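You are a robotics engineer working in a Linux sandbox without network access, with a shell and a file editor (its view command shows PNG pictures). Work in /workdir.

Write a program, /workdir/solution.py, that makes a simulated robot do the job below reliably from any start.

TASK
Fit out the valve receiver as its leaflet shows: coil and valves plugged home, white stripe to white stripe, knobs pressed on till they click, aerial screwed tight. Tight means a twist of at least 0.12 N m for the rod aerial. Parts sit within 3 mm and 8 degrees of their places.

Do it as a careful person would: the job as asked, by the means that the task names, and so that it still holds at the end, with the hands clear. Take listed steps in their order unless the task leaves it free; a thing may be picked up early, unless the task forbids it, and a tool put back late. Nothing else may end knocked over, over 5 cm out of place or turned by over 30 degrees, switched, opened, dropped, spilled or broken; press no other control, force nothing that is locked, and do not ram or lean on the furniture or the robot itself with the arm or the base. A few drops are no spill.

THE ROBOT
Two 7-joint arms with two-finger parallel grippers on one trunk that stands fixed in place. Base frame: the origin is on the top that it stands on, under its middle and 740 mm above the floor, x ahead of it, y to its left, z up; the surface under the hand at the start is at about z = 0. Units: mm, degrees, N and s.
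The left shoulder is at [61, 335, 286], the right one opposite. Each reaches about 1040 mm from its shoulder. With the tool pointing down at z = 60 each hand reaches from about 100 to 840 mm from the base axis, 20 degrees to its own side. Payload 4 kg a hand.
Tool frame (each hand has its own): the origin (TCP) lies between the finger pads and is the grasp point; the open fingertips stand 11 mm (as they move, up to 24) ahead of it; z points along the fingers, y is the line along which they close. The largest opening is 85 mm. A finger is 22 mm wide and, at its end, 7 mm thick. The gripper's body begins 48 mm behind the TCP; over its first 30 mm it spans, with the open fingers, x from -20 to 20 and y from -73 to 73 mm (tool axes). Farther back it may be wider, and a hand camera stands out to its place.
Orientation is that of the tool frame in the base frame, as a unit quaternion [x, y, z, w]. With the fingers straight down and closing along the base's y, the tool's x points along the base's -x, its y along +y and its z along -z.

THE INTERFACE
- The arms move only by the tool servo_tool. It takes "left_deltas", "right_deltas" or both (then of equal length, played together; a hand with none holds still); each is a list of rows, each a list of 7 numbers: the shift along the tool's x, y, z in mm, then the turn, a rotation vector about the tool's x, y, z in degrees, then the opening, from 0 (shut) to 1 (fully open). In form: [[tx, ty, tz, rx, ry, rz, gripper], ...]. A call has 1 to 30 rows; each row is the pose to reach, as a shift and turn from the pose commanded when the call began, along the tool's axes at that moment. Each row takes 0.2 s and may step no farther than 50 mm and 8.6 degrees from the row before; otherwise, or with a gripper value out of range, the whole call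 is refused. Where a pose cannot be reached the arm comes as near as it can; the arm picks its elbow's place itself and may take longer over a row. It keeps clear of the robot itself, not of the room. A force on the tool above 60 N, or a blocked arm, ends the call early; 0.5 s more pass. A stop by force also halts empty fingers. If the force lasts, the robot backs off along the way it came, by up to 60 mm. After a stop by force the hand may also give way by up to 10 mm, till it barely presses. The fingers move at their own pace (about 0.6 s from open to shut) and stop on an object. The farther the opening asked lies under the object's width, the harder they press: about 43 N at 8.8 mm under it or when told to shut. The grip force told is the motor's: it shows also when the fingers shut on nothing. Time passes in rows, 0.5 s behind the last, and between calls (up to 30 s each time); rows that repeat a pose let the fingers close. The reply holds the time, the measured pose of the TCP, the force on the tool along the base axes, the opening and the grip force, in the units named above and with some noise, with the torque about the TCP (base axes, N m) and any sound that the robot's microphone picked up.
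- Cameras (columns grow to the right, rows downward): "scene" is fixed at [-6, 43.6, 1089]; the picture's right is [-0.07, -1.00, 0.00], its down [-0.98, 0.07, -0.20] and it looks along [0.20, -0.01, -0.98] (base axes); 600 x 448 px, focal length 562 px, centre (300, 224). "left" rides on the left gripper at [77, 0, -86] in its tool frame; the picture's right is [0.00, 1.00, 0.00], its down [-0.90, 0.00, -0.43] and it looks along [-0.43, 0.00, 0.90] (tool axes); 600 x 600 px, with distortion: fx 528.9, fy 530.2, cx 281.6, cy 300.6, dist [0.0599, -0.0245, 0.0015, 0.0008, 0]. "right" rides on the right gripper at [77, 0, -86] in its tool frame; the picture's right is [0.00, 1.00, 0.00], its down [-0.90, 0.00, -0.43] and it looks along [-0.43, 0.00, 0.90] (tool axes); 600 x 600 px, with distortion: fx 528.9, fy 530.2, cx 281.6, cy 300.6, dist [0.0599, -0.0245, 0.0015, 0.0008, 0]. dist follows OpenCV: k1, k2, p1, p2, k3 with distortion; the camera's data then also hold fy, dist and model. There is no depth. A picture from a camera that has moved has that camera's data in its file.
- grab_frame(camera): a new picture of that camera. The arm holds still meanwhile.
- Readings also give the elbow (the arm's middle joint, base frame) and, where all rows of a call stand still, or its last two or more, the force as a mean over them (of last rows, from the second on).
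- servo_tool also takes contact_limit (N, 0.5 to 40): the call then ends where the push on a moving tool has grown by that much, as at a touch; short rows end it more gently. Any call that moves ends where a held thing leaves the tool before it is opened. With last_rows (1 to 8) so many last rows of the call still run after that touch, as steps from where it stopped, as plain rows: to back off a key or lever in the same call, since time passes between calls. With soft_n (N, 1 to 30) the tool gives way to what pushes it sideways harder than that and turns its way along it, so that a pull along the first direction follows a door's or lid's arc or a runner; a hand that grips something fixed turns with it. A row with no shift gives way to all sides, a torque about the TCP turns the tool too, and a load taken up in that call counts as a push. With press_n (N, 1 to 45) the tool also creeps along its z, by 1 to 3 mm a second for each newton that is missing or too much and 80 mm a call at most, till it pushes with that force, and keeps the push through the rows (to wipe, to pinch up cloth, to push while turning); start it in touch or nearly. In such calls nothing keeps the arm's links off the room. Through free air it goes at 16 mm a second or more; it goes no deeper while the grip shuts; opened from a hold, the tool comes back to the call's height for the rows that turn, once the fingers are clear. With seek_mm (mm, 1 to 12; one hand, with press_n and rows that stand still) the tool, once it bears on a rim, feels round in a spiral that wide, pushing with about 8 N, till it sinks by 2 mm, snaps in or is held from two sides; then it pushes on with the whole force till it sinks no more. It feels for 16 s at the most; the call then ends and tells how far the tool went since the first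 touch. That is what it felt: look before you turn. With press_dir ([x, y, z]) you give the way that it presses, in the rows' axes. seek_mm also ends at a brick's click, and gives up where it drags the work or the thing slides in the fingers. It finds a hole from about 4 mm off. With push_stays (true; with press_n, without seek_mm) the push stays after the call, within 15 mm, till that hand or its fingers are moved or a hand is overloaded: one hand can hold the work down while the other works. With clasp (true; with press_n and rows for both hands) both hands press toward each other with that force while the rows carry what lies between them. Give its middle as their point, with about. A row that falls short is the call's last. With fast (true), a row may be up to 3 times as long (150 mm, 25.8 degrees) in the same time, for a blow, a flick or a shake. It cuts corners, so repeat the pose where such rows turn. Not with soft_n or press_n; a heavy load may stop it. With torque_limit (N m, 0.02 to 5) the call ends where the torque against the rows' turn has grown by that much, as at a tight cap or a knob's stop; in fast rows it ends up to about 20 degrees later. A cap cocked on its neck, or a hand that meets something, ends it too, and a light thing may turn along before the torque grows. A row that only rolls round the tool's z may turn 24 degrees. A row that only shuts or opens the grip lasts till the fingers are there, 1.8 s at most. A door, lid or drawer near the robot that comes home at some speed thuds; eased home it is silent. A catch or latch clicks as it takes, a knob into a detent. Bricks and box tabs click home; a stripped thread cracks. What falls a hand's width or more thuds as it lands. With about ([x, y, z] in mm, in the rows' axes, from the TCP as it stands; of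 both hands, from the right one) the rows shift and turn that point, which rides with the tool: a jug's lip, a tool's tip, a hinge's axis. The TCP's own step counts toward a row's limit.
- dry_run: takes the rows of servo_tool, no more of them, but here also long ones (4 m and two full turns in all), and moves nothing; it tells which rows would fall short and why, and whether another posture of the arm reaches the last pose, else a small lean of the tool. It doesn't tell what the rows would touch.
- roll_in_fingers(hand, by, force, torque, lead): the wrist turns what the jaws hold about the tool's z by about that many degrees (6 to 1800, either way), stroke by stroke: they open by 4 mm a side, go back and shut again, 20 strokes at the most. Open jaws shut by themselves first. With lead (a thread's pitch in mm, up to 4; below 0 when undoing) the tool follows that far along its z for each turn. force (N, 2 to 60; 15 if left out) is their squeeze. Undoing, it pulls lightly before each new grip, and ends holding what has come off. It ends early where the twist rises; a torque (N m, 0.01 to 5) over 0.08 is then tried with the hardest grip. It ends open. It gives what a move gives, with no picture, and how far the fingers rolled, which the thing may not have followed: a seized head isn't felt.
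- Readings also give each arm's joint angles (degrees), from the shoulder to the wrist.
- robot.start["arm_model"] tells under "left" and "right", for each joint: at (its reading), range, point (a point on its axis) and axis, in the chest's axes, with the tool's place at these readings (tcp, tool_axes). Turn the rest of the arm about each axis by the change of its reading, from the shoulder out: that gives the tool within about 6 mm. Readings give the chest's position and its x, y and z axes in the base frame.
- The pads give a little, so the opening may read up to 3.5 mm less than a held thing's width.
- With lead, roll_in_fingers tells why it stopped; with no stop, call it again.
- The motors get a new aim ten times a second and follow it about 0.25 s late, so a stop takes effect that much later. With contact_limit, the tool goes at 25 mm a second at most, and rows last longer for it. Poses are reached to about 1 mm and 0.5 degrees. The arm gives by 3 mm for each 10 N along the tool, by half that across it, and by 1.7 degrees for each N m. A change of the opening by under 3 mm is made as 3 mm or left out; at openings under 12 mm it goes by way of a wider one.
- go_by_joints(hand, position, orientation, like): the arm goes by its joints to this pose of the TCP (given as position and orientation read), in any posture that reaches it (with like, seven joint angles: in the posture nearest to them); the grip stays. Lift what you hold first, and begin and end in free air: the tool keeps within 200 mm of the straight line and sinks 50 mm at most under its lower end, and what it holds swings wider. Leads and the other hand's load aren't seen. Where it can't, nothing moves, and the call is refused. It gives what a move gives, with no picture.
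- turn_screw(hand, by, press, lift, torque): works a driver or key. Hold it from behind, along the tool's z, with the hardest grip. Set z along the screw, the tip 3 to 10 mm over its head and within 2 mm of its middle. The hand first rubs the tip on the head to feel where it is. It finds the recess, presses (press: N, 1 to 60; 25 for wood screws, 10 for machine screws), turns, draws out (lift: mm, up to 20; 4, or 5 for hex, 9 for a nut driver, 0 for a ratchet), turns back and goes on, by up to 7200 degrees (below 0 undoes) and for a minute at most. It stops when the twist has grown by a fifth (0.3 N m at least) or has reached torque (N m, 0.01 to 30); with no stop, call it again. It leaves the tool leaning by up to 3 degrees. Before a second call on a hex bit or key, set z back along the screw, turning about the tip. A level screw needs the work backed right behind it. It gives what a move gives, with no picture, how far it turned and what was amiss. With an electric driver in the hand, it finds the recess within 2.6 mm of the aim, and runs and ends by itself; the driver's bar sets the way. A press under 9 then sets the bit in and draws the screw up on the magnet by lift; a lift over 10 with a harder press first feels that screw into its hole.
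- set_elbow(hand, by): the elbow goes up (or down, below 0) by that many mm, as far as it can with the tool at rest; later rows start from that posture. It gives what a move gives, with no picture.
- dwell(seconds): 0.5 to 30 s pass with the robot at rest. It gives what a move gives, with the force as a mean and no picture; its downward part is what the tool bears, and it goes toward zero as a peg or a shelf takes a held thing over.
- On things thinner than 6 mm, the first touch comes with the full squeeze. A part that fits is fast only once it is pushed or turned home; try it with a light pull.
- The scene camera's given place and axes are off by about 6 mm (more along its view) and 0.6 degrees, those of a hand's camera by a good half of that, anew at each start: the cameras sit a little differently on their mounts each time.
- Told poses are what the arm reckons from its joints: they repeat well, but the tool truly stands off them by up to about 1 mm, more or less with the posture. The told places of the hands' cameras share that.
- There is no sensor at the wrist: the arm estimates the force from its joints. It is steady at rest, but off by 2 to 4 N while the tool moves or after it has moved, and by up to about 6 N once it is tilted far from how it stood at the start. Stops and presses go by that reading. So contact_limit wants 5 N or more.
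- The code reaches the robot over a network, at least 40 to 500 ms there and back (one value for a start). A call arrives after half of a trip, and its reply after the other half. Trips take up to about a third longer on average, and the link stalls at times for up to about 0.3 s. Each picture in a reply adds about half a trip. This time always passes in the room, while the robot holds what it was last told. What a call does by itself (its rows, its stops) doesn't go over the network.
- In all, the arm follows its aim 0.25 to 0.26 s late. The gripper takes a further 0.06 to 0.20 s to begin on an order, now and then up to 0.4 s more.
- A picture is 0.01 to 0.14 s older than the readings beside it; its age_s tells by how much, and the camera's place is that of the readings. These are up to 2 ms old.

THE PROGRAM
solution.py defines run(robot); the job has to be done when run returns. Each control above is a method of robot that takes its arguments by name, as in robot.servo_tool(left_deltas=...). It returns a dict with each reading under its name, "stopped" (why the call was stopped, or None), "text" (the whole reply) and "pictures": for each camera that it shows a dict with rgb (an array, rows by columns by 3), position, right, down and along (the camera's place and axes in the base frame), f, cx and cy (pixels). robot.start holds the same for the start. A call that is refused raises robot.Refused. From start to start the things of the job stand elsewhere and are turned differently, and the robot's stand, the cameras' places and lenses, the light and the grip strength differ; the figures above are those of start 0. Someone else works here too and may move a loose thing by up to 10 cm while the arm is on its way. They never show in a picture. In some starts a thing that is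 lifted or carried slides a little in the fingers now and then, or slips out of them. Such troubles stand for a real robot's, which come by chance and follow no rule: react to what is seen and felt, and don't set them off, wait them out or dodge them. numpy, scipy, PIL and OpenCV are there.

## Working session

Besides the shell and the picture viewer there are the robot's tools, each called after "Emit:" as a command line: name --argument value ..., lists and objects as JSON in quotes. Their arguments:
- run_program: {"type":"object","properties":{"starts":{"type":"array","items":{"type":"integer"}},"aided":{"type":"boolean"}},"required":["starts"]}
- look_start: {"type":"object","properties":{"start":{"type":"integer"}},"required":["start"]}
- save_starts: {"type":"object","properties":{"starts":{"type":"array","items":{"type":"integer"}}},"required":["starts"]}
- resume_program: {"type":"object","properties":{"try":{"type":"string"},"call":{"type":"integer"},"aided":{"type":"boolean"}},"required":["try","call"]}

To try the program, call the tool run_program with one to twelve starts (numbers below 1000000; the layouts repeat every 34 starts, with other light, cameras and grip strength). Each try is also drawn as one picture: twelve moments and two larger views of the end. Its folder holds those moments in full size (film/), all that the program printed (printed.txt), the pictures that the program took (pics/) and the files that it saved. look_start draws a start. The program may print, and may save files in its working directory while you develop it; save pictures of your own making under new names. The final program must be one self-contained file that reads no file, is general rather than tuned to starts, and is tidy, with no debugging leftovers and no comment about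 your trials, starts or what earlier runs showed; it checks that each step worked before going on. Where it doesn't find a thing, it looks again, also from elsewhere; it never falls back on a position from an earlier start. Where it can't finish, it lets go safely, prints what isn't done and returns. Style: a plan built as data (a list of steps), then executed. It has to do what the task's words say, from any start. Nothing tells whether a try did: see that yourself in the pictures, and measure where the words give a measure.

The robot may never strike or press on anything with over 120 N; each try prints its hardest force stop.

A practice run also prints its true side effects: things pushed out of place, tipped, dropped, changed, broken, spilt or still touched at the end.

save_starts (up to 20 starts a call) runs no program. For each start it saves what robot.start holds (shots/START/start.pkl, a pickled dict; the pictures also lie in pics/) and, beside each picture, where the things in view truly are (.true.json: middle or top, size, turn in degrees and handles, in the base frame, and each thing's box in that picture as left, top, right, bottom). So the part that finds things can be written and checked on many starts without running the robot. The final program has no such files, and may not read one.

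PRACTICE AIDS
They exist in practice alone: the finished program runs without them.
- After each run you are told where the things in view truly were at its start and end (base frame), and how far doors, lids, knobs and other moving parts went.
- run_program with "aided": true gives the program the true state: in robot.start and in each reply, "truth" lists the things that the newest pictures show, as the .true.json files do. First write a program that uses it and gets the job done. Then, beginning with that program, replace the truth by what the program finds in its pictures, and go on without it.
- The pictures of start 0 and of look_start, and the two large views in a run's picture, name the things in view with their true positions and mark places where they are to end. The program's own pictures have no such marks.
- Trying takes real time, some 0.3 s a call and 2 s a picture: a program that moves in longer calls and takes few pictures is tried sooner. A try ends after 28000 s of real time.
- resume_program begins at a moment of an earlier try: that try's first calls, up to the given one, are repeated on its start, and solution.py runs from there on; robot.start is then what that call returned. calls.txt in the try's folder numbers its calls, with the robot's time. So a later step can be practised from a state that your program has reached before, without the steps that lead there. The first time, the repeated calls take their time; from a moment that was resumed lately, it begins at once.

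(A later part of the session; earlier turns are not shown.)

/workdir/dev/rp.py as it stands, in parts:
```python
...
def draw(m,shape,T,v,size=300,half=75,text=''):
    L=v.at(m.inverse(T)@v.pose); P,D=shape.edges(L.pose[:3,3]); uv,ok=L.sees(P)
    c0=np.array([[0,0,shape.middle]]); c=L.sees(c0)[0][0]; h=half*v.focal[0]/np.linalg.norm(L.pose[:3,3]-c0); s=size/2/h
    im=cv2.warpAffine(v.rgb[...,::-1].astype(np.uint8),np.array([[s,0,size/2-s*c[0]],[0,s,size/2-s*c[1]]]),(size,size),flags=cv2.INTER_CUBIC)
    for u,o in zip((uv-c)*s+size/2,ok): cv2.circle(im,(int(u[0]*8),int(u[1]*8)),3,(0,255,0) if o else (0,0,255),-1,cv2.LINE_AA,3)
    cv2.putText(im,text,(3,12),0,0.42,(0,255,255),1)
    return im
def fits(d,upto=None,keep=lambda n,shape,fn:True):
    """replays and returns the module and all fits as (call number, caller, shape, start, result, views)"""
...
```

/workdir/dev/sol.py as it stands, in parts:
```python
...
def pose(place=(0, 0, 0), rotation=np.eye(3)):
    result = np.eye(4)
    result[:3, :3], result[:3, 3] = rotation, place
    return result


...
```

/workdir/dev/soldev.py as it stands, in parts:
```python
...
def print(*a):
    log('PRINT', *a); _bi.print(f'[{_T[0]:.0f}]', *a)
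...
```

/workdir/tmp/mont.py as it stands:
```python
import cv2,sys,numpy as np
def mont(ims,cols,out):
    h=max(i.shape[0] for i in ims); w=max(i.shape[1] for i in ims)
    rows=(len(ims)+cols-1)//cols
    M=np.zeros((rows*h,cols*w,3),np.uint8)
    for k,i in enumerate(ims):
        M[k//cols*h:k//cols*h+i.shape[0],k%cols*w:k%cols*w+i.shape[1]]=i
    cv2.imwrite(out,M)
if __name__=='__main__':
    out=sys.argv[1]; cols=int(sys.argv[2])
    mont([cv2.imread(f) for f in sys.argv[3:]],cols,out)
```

```bash
cd /workdir && tmp/L 023 3 651 694 | grep pic | tr '\n' ' '; cat > tmp/t29.py <<'E'
import sys; sys.path.insert(0,'dev')
from rp import *
d=sys.argv[1]; ns=[int(x) for x in sys.argv[2].split(',')]; half=float(sys.argv[3]); size=int(sys.argv[4]); cols=int(sys.argv[5])
m,F=fits(d,max(ns),lambda n,s,fn:n in ns and hasattr(s,'name') and '_sc' not in fn and 'judge' not in fn)
ims=[]
for n in ns:
    c=[f for f in F if f[0]==n]
    if not c: continue
    f=c[-1] if 'check_hold' not in c[-1][1] and 'genexpr' not in c[-1][1] else max(c,key=lambda f:f[4].support)
    print(n,[(round(x[4].support,2),*np.round(x[4].pose[:3,3],1).tolist()) for x in c])
    ims+=[draw(m,f[2],f[4].pose,v,size,half,f'#{n} {f[1][:18]} {f[4].support:.2f}') for v in f[4].views[-4:]]
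mont(ims,cols,'/workdir/tmp/a.png')
E
python tmp/t29.py runs/023_start3 265,268,270,301,302,306,308 55 300 5
```

```text
 659.6 #297 pic left  667.0 #299 pic left  674.5 #301 pic left  674.5 #302 pic right  693.2 #306 pic right 265 [(np.float64(0.56), -1.0, 1.4, 55.8)]
268 [(np.float64(0.56), -0.3, 0.8, 55.9)]
270 [(np.float64(0.61), 0.1, 0.2, 54.0)]
301 [(np.float64(0.38), 2.6, 2.7, 57.2), (np.float64(0.46), 1.0, -0.6, 58.7), (np.float64(0.4), 2.8, 2.9, 54.4), (np.float64(0.3), 0.7, -0.4, 63.1), (np.float64(0.47), 1.0, -0.5, 58.7)]
302 [(np.float64(0.41), 0.9, 4.6, 58.6)]
306 [(np.float64(0.47), 2.3, 5.8, 57.6)]
308 [(np.float64(0.44), 1.6, 5.4, 57.9)]
```

View /workdir/tmp/a.png

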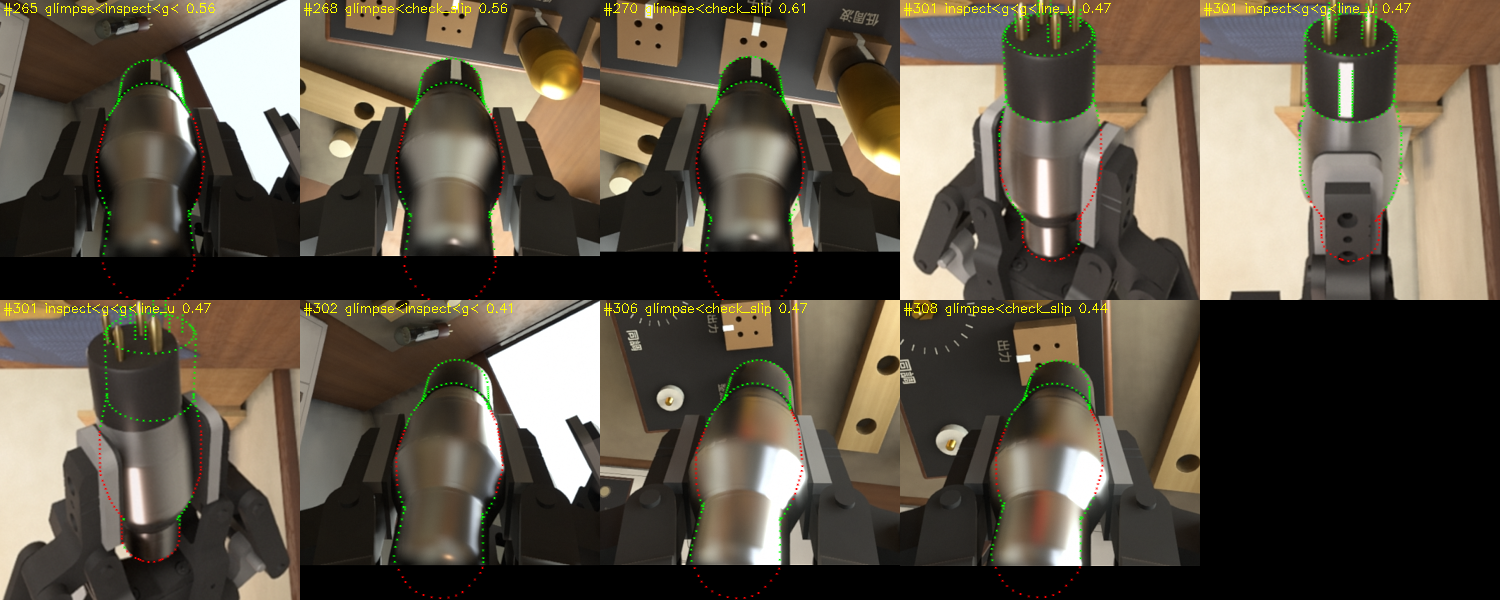

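```bash
cd /workdir && tmp/L 023 2 820 950 150 | grep -v 'go_by\|pic\|> \|dry\|confirm [a-z]* [a-z]* True' | sed -E 's/J \[[^]]*\] //' | uniq -f1
```

```text
 830.8 stripe 330.5 0.59 [-0.5 0.4 78.9] [0.1 -0.3 -100.] [-0.3 -2.5 2.4 -0.4 -0. -0.]
 830.8 inspect right [-0.4 0.4 78.6] [-0.1 -0.2 -100.]
 844.7 check_slip right [3.9 50.8 50.6]
 844.7 confirm_cabinet 0.70 [272.9 -53. 86.9 -0.2 -1.5 2.6]
 846.4 #346 servo r [392.5 -13.3 208.] F [-0.3 -1.1 -0.6] w 41.2 41.2 tz -0.01 
 846.4 check_slip right [4.4 49.5 50.6]
 846.4 confirm_cabinet 0.67 [272.6 -53.2 86.8 -0.1 -1.4 2.7]
 848.0 #348 servo r [392.4 -14. 192.6] F [-1.2 -0.5 0.] w 41.2 40.4 tz -0.02 
 850.9 #349 servo r [393.3 -14. 176.8] F [-0.2 0.7 1.] w 41.2 40.8 tz -0.18 {'cl': 6.0} STOP
 850.9 standing_proud right [0.1 -0.3 8.5 -0.1 0.1 -0.2]
 852.4 #350 servo r [393.5 -13.8 176.8] F [-1.3 -0.5 7.9] w 41.6 40.5 tz -0.18 
 853.7 #351 servo r [393.7 -13.7 176.8] F [-1.6 -1.2 10.4] w 41.6 40.7 tz -0.16 
 855.0 #352 servo r [393.7 -13.5 176.9] F [-1.9 -0.9 11.6] w 41.2 40.8 tz -0.17 
 856.4 #353 servo r [393.3 -13.6 176.9] F [0.6 1.4 5.3] w 41.6 40.9 tz -0.19 
 856.4 standing_proud right [0.1 0.1 8.6 -0.1 0.1 -0.2]
 857.9 #354 servo r [393.5 -13.5 176.9] F [-0.7 -0.1 12.8] w 41.6 40.3 tz -0.18 
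 859.4 #355 servo r [393.7 -13.1 176.9] F [-0.6 -1.2 19.2] w 41.2 41.3 tz -0.16 
 861.0 #356 servo r [395. -12. 176.8] F [-1.9 -1.8 25.] w 41.6 41.3 tz -0.13 
 862.7 #357 servo r [395.9 -11.1 176.8] F [-2.2 -2.6 29.1] w 41.2 40.4 tz -0.17 
 864.2 #358 servo r [396.2 -10.7 176.7] F [-4.1 -3.3 36.7] w 41.2 40.8 tz -0.15 
 865.4 #359 servo r [396.2 -10.3 176.7] F [-4.4 -3.6 38.2] w 41.2 39.8 tz -0.16 
 867.3 #360 servo r [393.6 -13.4 176.5] F [1.2 1. 2.8] w 41.6 41.2 tz -0.15 
 868.5 #361 servo r [392.8 -14. 175.4] F [-0.6 0.1 0.3] w 53.5 0.0 tz -0.13 
 870.0 #362 servo r [392.6 -13.3 205.9] F [-1.7 -0.5 -0.8] w 53.5 0.0 tz -0.15 
 871.4 #363 servo r [393. -13.5 241.] F [-0.1 -0.7 0.] w 53.5 0.0 tz -0.18 
 872.7 #364 servo r [393. -13.5 240.6] F [-0.2 -0.8 0.1] w 0.0 31.9 tz -0.18 
 875.0 #366 servo r [391.7 -13.8 234.9] F [0.9 1.1 1.1] w 0.0 31.2 tz -0.06 
 878.3 #367 servo r [391.6 -14.6 212.3] F [-0.1 0.1 1.5] w 0.0 31.4 tz -0.14 {'cl': 6.0}
 879.8 #368 servo r [391.8 -14.2 208.2] F [-0.5 0.3 3.3] w 0.0 31.8 tz -0.05 
 881.4 #369 servo r [391.9 -14.1 204.4] F [1.1 0.1 2.6] w 0.0 31.9 tz -0.03 
 882.9 #370 servo r [392. -14. 200.7] F [0.1 0.2 1.1] w 0.0 32.3 tz 0.02 
 884.4 #371 servo r [391.8 -14.4 230.7] F [-1.6 -0.3 -2.3] w 0.0 31.8 tz -0.21 
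 884.4 TROUBLE the clear valve does not go home
 884.4 PRINT Trouble: the clear valve does not go home.
 885.8 #372 servo r [391.1 -14.3 290.4] F [0.4 -0.4 0.7] w 0.0 31.8 tz -0.16 
 885.8 choose_grasp clear valve right cost 11 w 42/62 at [393. -14.4 168.8] lean 1 on part [-0. 0. 76.1]
 887.5 #373 servo r [391.2 -14.3 289.9] F [0.4 -0.5 0.7] w 61.5 0.0 tz -0.17 
 897.4 confirm_cabinet 0.65 [272.7 -52.9 86.9 -0.1 -1.4 2.6]
 897.4 confirm clear valve False 0.09 [394.9 -14.5 92.7] [-2 0 100]
 897.4 find clear valve False 0.09 [394.9 -14.5 92.7] [-2 0 100]
 897.4 TROUBLE the clear valve is not where it was
 897.4 PRINT Trouble: the clear valve is not where it was.
 914.1 #385 servo r [307.3 -450.2 389.6] F [-2.5 -0.9 -0.4] w 85.3 0.0 tz -0.12 
 929.4 confirm_cabinet 0.70 [272.9 -53.1 87.6 -0.1 -1.3 2.6]
 929.4 find clear valve True 0.42 [377. -17.3 106.1] [-58 -80 -13]
 929.4 choose_grasp clear valve right cost 14 w 42/55 at [330.9 -81.3 107.7] lean 8 on part [-12.1 0.1 78.]
 947.1 #393 servo r [350.9 -505.9 330.1] F [-1.3 1.1 -2.1] w 55.2 0.0 tz 0.02 
```

```bash
cd /workdir && tmp/L 023 30 200 376 150 | grep -v 'pic\|confirm [a-z]* [a-z]* True\|confirm_cab\|> \|PRINT\|every row' | uniq -f2 | head -60
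```

```text
 200.9 #83 servo l [188.2 -173.6 242.3] J [72 32 -5 75 3 73 159] F [0.8 -0.6 -0.3] w 45.9 0.2 tz 0.08 
 202.1 #84 servo l [188.3 -173. 241.8] J [72 32 -5 75 3 73 159] F [0.9 0.1 0.5] w 0.0 35.3 tz 0.13 
 211.0 #85 go_by l [188.6 -172.9 237.7] J [75 32 0 76 0 72 0] F [0.5 -0.3 1.2] w 0.0 35.8 tz 0.03 
 212.0 #86 servo l [188. -172.4 207.5] J [75 33 -1 80 0 67 -1] F [-1. 1. -0.1] w 0.0 34.6 tz 0.08 
 215.2 #87 servo l [188. -172.7 186.2] J [75 34 -1 82 0 64 -1] F [1.2 1.8 4.2] w 0.0 35.8 tz 0.17 {'cl': 6.0}
 216.7 #88 servo l [187.8 -172.5 185.9] J [75 34 -1 82 0 64 -1] F [-0.1 3.9 9.6] w 0.0 33.9 tz 0.19 
 218.1 #89 servo l [186.8 -171.1 185.1] J [75 34 -1 82 0 64 -1] F [-1.2 8.2 16.9] w 0.0 33.8 tz 0.2 
 219.5 #90 servo l [186.5 -170.9 184.8] J [75 34 -1 82 0 64 -1] F [-3.1 10.8 22.8] w 0.0 33.8 tz 0.17 
 220.9 #91 servo l [185.5 -169.8 183.6] J [75 34 -1 82 0 64 -1] F [-5.1 13.3 26.8] w 0.0 33.9 tz 0.22 
 222.3 #92 servo l [185. -169.5 183.1] J [75 34 -1 82 0 64 -1] F [-4.6 15.9 32.8] w 0.0 34.0 tz 0.18 
 223.7 #93 servo l [184.8 -169.9 183.3] J [75 35 -1 82 0 64 -1] F [-5. 17.9 39.1] w 0.0 33.5 tz 0.18 
 225.2 #94 servo l [184.7 -170. 183.3] J [75 34 -1 82 0 64 -1] F [-5.4 18. 45.4] w 0.0 33.3 tz 0.2 
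 226.4 #95 servo l [184.7 -170.2 183.3] J [75 34 -1 82 0 64 -1] F [-5.5 18.9 48.8] w 0.0 33.8 tz 0.22 
 227.4 #96 servo l [184.6 -170.3 183.3] J [75 34 -1 82 0 64 -1] F [-5.7 19.5 50.2] w 0.0 33.3 tz 0.22 
 229.6 #97 servo l [186.7 -172.4 185.3] J [75 34 -1 82 0 64 -1] F [-2. 3.5 7.9] w 0.0 33.6 tz 0.11 
 231.2 #98 servo l [188.3 -172.9 210.8] J [74 33 -1 80 0 68 -1] F [0.7 -0.3 -0.8] w 0.0 35.1 tz 0.02 heard: snap
 231.2 press_down left green coil proud -2.5
 232.3 #99 servo l [188. -172.8 243.7] J [74 31 -2 76 0 73 -1] F [0.2 0.6 -0.6] w 0.0 35.4 tz -0.06 
 232.3 choose_grasp red valve right cost 26 [-15.1 5.4 -0.] w 0/0 at [249.6 252.5 64.3] lean 0 on part [-38.6 3. 21.2]
 239.7 #100 go_by l [319.9 338.6 329.9] J [-1 -6 1 108 0 78 0] F [-0.4 -0.4 -0.6] w 0.0 35.1 tz 0.06 
 241.2 #101 servo r [344.7 -500.8 330.1] J [-30 3 2 99 0 78 1] F [0.8 0.1 -0.3] w 0.0 34.7 tz -0.04 
 241.2 #102 dry er); short by 150.0 mm and 33.0 degrees; another posture of the arm reaches the last pose)
 241.2 #103 dry ody; short by 186.0 mm and 40.0 degrees; another posture of the arm reaches the last pose)
 241.2 #104 dry ody; short by 182.0 mm and 38.0 degrees; another posture of the arm reaches the last pose)
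 241.2 TROUBLE the right arm finds no free way
 241.2 choose_grasp red valve right cost 26 [-15.1 5.4 -0.] w 0/0 at [249.6 252.5 64.3] lean 0 on part [-38.6 3. 21.2]
 241.2 TROUBLE the right arm finds no free way
 241.2 choose_grasp red valve right cost 28 [-18.8 6.8 -0.] w 0/0 at [252.5 243. 63.4] lean 0 on part [-38.1 -3. 13.2]
 254.6 #111 go_by r [225.5 168.2 244.2] J [70 32 -2 74 1 74 -2] F [-0.4 -1.1 1.6] w 0.0 34.6 tz 0.01 
 254.6 REFUSED go_by_joints it found no way there; nothing moved
 256.2 #117 go_by r [225.7 168. 244.6] J [70 32 -2 74 1 74 -2] F [-0.4 -1.1 1.6] w 0.0 35.6 tz -0.01 
 256.2 REFUSED go_by_joints it found no way there; nothing moved
 257.3 #120 go_by r [225.7 168. 244.6] J [70 32 -2 74 1 74 -2] F [-0.3 -1.1 1.6] w 0.0 34.9 tz -0.03 
 257.3 REFUSED go_by_joints it found no way there; nothing moved
 259.4 #123 go_by r [225.6 168.2 304.1] J [70 30 -3 66 1 84 -2] F [-1.2 -0.4 -1.3] w 0.0 34.8 tz -0.09 
 259.4 REFUSED go_by_joints it found no way there; nothing moved
 259.4 TROUBLE the right arm finds no free way
 259.4 choose_grasp red valve right cost 28 [-18.8 6.8 -0.] w 0/0 at [252.5 243. 63.4] lean 0 on part [-38.1 -3. 13.2]
 272.8 #129 go_by r [327.4 216. 245.2] J [74 46 26 52 -18 86 -164] F [-0.6 -0.6 -0.2] w 0.0 34.7 tz -0.06 
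 272.8 TROUBLE the right arm finds no free way
 275.4 #131 servo l [320.4 338.5 390.] J [0 -7 1 98 0 89 0] F [0.6 0.8 0.4] w 0.0 35.0 tz -0.02 
 275.4 TROUBLE there is no room to take hold of the red valve
 280.4 #132 servo l [320.1 338.5 450.] J [0 -7 1 86 0 100 0] F [0.6 0.3 0.3] w 0.0 36.0 tz -0.07 
 289.6 #133 go_by r [344.8 -501.2 330.2] J [-26 3 6 99 0 78 1] F [0.5 -0.9 1.9] w 0.0 35.2 tz -0.07 
 292.1 #134 go_by l [307. 310.1 389.6] J [8 -28 0 116 4 67 -10] F [2.6 0.3 0.1] w 0.0 35.1 tz 0.05 
 293.5 #135 servo l [307.1 310.2 389.4] J [8 -28 0 116 4 67 -10] F [2.8 -0.1 -0.1] w 84.7 0.1 tz 0.08 
 297.2 #137 go_by r [307.3 -450. 389.5] J [-47 -21 0 112 -19 71 50] F [0.3 -0.1 -0.2] w 0.0 35.4 tz -0.15 
 298.6 #138 servo r [307.4 -450.1 389.4] J [-47 -21 0 112 -19 71 50] F [0.3 -0.1 -0.3] w 84.7 0.1 tz -0.16 
 304.8 #140 go_by r [308. -199.5 389.2] J [46 -19 -1 112 19 71 -51] F [-1.8 -0.5 -0.6] w 84.7 0.1 tz -0.17 
 309.2 #142 go_by r [345.2 -501.3 329.9] J [-31 4 0 99 0 78 0] F [1.1 0.3 0.] w 84.7 0.1 tz 0.07 
 313.2 #143 go_by l [307.5 49.4 389.3] J [61 -1 -6 98 24 74 -72] F [0.8 0.2 0.4] w 84.7 0.1 tz 0.03 
 313.2 find red valve True 0.51 [246.5 232.4 24.5] [34 94 6]
 313.2 choose_grasp red valve right cost 26 [-15.1 5.4 -0.] w 0/0 at [250.1 251.3 64.4] lean 0 on part [-38.6 3. 21.5]
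 325.9 #145 go_by l [320.2 338.7 329.8] J [-2 -7 1 108 0 78 0] F [-0.5 0.9 0.5] w 84.7 0.1 tz -0.01 
 327.3 #146 servo r [345.3 -500.8 329.6] J [-31 3 0 99 0 78 0] F [0.8 0.1 0.1] w 0.0 34.8 tz 0.04 
 327.3 #147 dry er); short by 149.0 mm and 33.0 degrees; another posture of the arm reaches the last pose)
 327.3 #148 dry ody; short by 183.0 mm and 40.0 degrees; another posture of the arm reaches the last pose)
 327.3 #149 dry ody; short by 181.0 mm and 38.0 degrees; another posture of the arm reaches the last pose)
 333.2 #150 go_by r [222.9 176. 244.7] J [72 33 0 73 0 74 88] F [0. -2.9 0.8] w 0.0 35.1 tz -0.02 
 335.2 #152 go_by r [250.5 251.6 244.7] J [72 45 0 50 0 85 88] F [-0.1 -1.9 -0.5] w 0.0 35.0 tz -0.03 
```

```bash
cd /workdir && wc -l dev/s*.py && cat dev/s1_core.py dev/s2_shapes.py
```

```text
    89 dev/s1_core.py
   172 dev/s2_shapes.py
   213 dev/s3_things.py
   231 dev/s4_vision.py
   141 dev/s5_scene.py
   252 dev/s6_hand.py
   197 dev/s7_grasp.py
   502 dev/s8_job.py
    13 dev/show.py
  1797 dev/sol.py
  1877 dev/soldev.py
  5484 total
import collections
import contextlib
import copy
import dataclasses
import functools
import itertools
import math
from dataclasses import dataclass

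import cv2
import numpy as np
from scipy.spatial.transform import Rotation


# ---------------------------------------------------------------------------------------------
# Poses (4 x 4 matrices, mm and degrees)
# ---------------------------------------------------------------------------------------------

UP = np.array([0.0, 0.0, 1.0])


def unit(v):
    v = np.asarray(v, float)
    return v / np.maximum(np.linalg.norm(v, axis=-1, keepdims=True), 1e-9)


def pose(place=(0, 0, 0), rotation=np.eye(3)):
    result = np.eye(4)
    result[:3, :3], result[:3, 3] = rotation, place
    return result


def frame(place, z, x):
    """The pose at a place with the given z axis, its x axis as near to x as can be."""
    z = unit(z)
    x = unit(np.asarray(x, float) - z * np.dot(x, z))
    return pose(place, np.column_stack([x, np.cross(z, x), z]))


def shift(x=0.0, y=0.0, z=0.0):
    return pose((x, y, z))


def turn(x=0.0, y=0.0, z=0.0):
    return pose(rotation=cv2.Rodrigues(np.radians([float(x), float(y), float(z)]))[0])


def nudge(six):
    return shift(*six[:3]) @ turn(*six[3:6])


def inverse(t):
    return pose(-t[:3, :3].T @ t[:3, 3], t[:3, :3].T)


def apply(t, points):
    return np.asarray(points, float) @ t[:3, :3].T + t[:3, 3]


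def rotation_vector(t):
    return np.degrees(cv2.Rodrigues(np.ascontiguousarray(t[:3, :3]))[0].ravel())


def apart(a, b):
    """Distance and angle between two poses."""
    step = inverse(a) @ b
    return np.linalg.norm(step[:3, 3]), np.linalg.norm(rotation_vector(step))


def angle_between(a, b):
    return math.degrees(math.acos(np.clip(np.dot(unit(a), unit(b)), -1, 1)))


def heading(degrees):
    return np.array([math.cos(math.radians(degrees)), math.sin(math.radians(degrees)), 0.0])


def wrap(degrees):
    return (degrees + 180.0) % 360.0 - 180.0


def pointing_down(place, yaw=0.0):
    return frame(place, -UP, heading(yaw))


def between(a, b, share):
    """The pose at a share of the straight way from a to b."""
    step = inverse(a) @ b
    return a @ nudge(share * np.r_[step[:3, 3], rotation_vector(step)])


# ---------------------------------------------------------------------------------------------
# Solids: what may be touched, and what hides other things from a camera
# ---------------------------------------------------------------------------------------------

SIGNS = np.array(list(itertools.product((-1.0, 1.0), repeat=3)))


class Solid:
    """A box with rounded edges; a rod is such a box with no thickness of its own."""

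    def __init__(self, place, half, radius=0.0):
        self.pose, self.half, self.radius = place, np.asarray(half, float), radius

    def moved(self, t):
        return Solid(t @ self.pose, self.half, self.radius)

    def distance(self, points):
        beyond = np.abs((points - self.pose[:3, 3]) @ self.pose[:3, :3]) - self.half
        return np.linalg.norm(np.maximum(beyond, 0), axis=-1) + np.minimum(beyond.max(-1), 0) - self.radius

    def grid(self, gap):
        """Points on the faces of the box, before its edges are rounded."""
        steps = [np.linspace(-h, h, math.ceil(2 * h / gap) + 1) for h in self.half]
        points = np.array(list(itertools.product(*steps)))
        return apply(self.pose, points[(np.abs(points) >= self.half - 1e-6).any(1)])


def box(low, high, radius=0.0):
    low, high = np.asarray(low, float), np.asarray(high, float)
    return Solid(pose((low + high) / 2), np.maximum(np.abs(high - low) / 2 - radius, 0), radius)


def rod(a, b, radius, wide=0.0):
    """A rod from a to b; with wide, a slab that reaches so much farther along x."""
    a, b = np.asarray(a, float), np.asarray(b, float)
    across = (1, 0, 0) if abs(unit(b - a)[0]) < 0.9 else (0, 1, 0)
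    return Solid(frame((a + b) / 2, b - a, across), (wide, 0, np.linalg.norm(b - a) / 2), radius)


def moved(solids, t):
    return [solid.moved(t) for solid in solids]


def balls(solids):
    """Rows of x, y, z and radius that stand in for the solids when these move."""
    grids = [solid.grid(max(solid.radius, 7.0)) for solid in solids]
    return np.vstack([np.c_[grid, np.full(len(grid), solid.radius)] for grid, solid in zip(grids, solids)])


def placed(rows, poses):
    """The balls at one pose, or at each of a stack of poses."""
    poses = np.asarray(poses)
    points = rows[:, :3] @ np.swapaxes(poses[..., :3, :3], -1, -2) + poses[..., None, :3, 3]
    return np.concatenate([points, np.broadcast_to(rows[:, 3:], (*points.shape[:-1], 1))], -1)


def clearance(rows, solids, enough=60.0):
    """The least gap between a set of balls (or each of a stack of sets) and the solids."""
    points = rows[..., :3].reshape(-1, 3)
    low, high = points.min(0), points.max(0)
    reach = np.linalg.norm(high - low) / 2 + rows[..., 3].max() + enough
    gap = np.full(rows.shape[:-2], enough)
    for solid in solids:
        if solid.distance((low + high) / 2) < reach:
            gap = np.minimum(gap, (solid.distance(rows[..., :3]) - rows[..., 3]).min(-1))
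    return gap


# ---------------------------------------------------------------------------------------------
# The robot's shape and kinematics
# ---------------------------------------------------------------------------------------------

FULL_OPENING = 85.0
WRIST = 310.0
CAMERA = frame((77, 0, -86), (-0.43, 0, 0.903), (0, 1, 0))
MAST = [rod((0, 0, 0), (0, 0, 30), 50), box((-115, -28, 78), (75, 28, 104), 4), rod((0, 0, 100), (-260, 0, 1000), 17)]


def fingertip(opening):
    """How far the fingertips stand ahead of the TCP."""
    return math.sqrt(57.0 ** 2 - (opening / 2 - 6.3) ** 2) - 33.0


def finger_solids(opening):
    tip, gap, solids = fingertip(opening), opening / 2, []
    for side in (-1, 1):
        knee = (0, side * (gap + 25), tip - 53)
        solids += [box((-11, side * gap, tip - 38), (11, side * (gap + 7.5), tip), 1),
                   box((-8, side * (gap + 7), tip - 38), (8, side * (gap + 13), tip - 7), 3),
                   rod((0, side * (gap + 7), tip - 38), knee, 7, wide=6),
                   rod(knee, (0, side * (56 + gap / 5), -77), 8, wide=6)]
    return solids


PALM = [box((-20, -42, -90), (20, 42, -48), 16), rod((0, 0, -122), (0, 0, -150), 41),
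        box((-21, -21, -26), (21, 21, 2), 12).moved(CAMERA), box((-55, -25, -124), (-20, 25, -84), 14),
        box((30, -48, -172), (82, 48, -136), 16)]


@functools.lru_cache(maxsize=None)
def hand_balls(opening):
    return balls(finger_solids(opening) + PALM)


class Arm:
    """Forward and inverse kinematics of one arm, from the model that the robot tells."""

    def __init__(self, model, chest):
        self.at, self.limits = np.array(model["at"]), np.array(model["range"])
        self.points, self.axes = np.array(model["point"]) + chest, unit(model["axis"])
        self.tool = frame(np.array(model["tcp"]) + chest, model["tool_axes"][2], model["tool_axes"][0])
        self.shoulder = np.r_[self.points[0, :2], self.points[1, 2]]

    def forward(self, joints):
        """The tool's pose, and a point on each joint's axis with that axis."""
        rotation, offset, points, axes = np.eye(3), np.zeros(3), [], []
        for point, axis, angle in zip(self.points, self.axes, np.radians(joints - self.at)):
            points.append(rotation @ point + offset)
            axes.append(rotation @ axis)
            rotation = rotation @ cv2.Rodrigues(axis * angle)[0]
            offset = points[-1] - rotation @ point
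        return pose(offset, rotation) @ self.tool, np.array(points), np.array(axes)

    def follow(self, goal, joints):
        """The joint angles for the goal that lie next to the given ones, the elbow's swivel kept."""
        joints, free = np.array(joints, float), [0, 1, 3, 4, 5, 6]
        for _ in range(30):
            tool, points, axes = self.forward(joints)
            error = np.r_[(goal - tool)[:3, 3] / 300, np.radians(rotation_vector(goal @ inverse(tool)))]
            if np.abs(error).max() < 2e-4:
                return joints
            jacobian = np.hstack([np.cross(axes, tool[:3, 3] - points) / 300, axes]).T[:, free]
            step = jacobian.T @ np.linalg.solve(jacobian @ jacobian.T + 1e-4 * np.eye(6), error)
            joints[free] += np.degrees(step * min(1.0, 0.5 / np.abs(step).max()))
        return None

    def allows(self, joints, spare=2.0):
        return joints is not None and bool(((joints > self.limits[:, 0] + spare)
                                            & (joints < self.limits[:, 1] - spare)).all())

    def outward(self, place):
        """The heading from the shoulder to a place."""
        return math.degrees(math.atan2(place[1] - self.shoulder[1], place[0] - self.shoulder[0]))

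    def reaches(self, goals):
        """Whether the wrist would be neither too near to the shoulder nor too far from it."""
        span = np.linalg.norm(goals[..., :3, 3] - WRIST * goals[..., :3, 2] - self.shoulder, axis=-1)
        return (span > 255) & (span < 710)

    def posture(self, goal, swivel=0.0):
        """Joint angles for the goal with the elbow up, or None."""
        if not self.reaches(goal):
            return None
        joints = np.array([self.outward(apply(goal, (0, 0, -WRIST))) * self.axes[0, 2], 15, swivel, 105, 0, 55, 0])
        joints[6] = rotation_vector(inverse(self.forward(joints)[0]) @ goal)[2] * np.sign(self.axes[6] @ self.tool[:3, 2])
        joints = self.follow(goal, joints)
        if joints is None:
            return None
        if abs(wrap(joints[4])) > 110:
            joints[4:] = joints[4] + 180, -joints[5], joints[6] + 180
        return wrap(joints) if self.allows(wrap(joints)) else None

    def base(self):
        """The column and the shoulder, with the berth that the robot's own guard gives them."""
        return [rod(self.shoulder * (1, 1, 0), self.shoulder, 60), rod(self.shoulder - UP, self.shoulder + UP, 72)]

    def links(self, joints, berth=0.0):
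        tool, points, _ = self.forward(joints)
        return [rod(self.shoulder, points[3], 50 + berth), rod(points[3], points[5], 46 + berth),
                rod(points[5], apply(tool, (0, 0, -150)), 40 + berth)]
```

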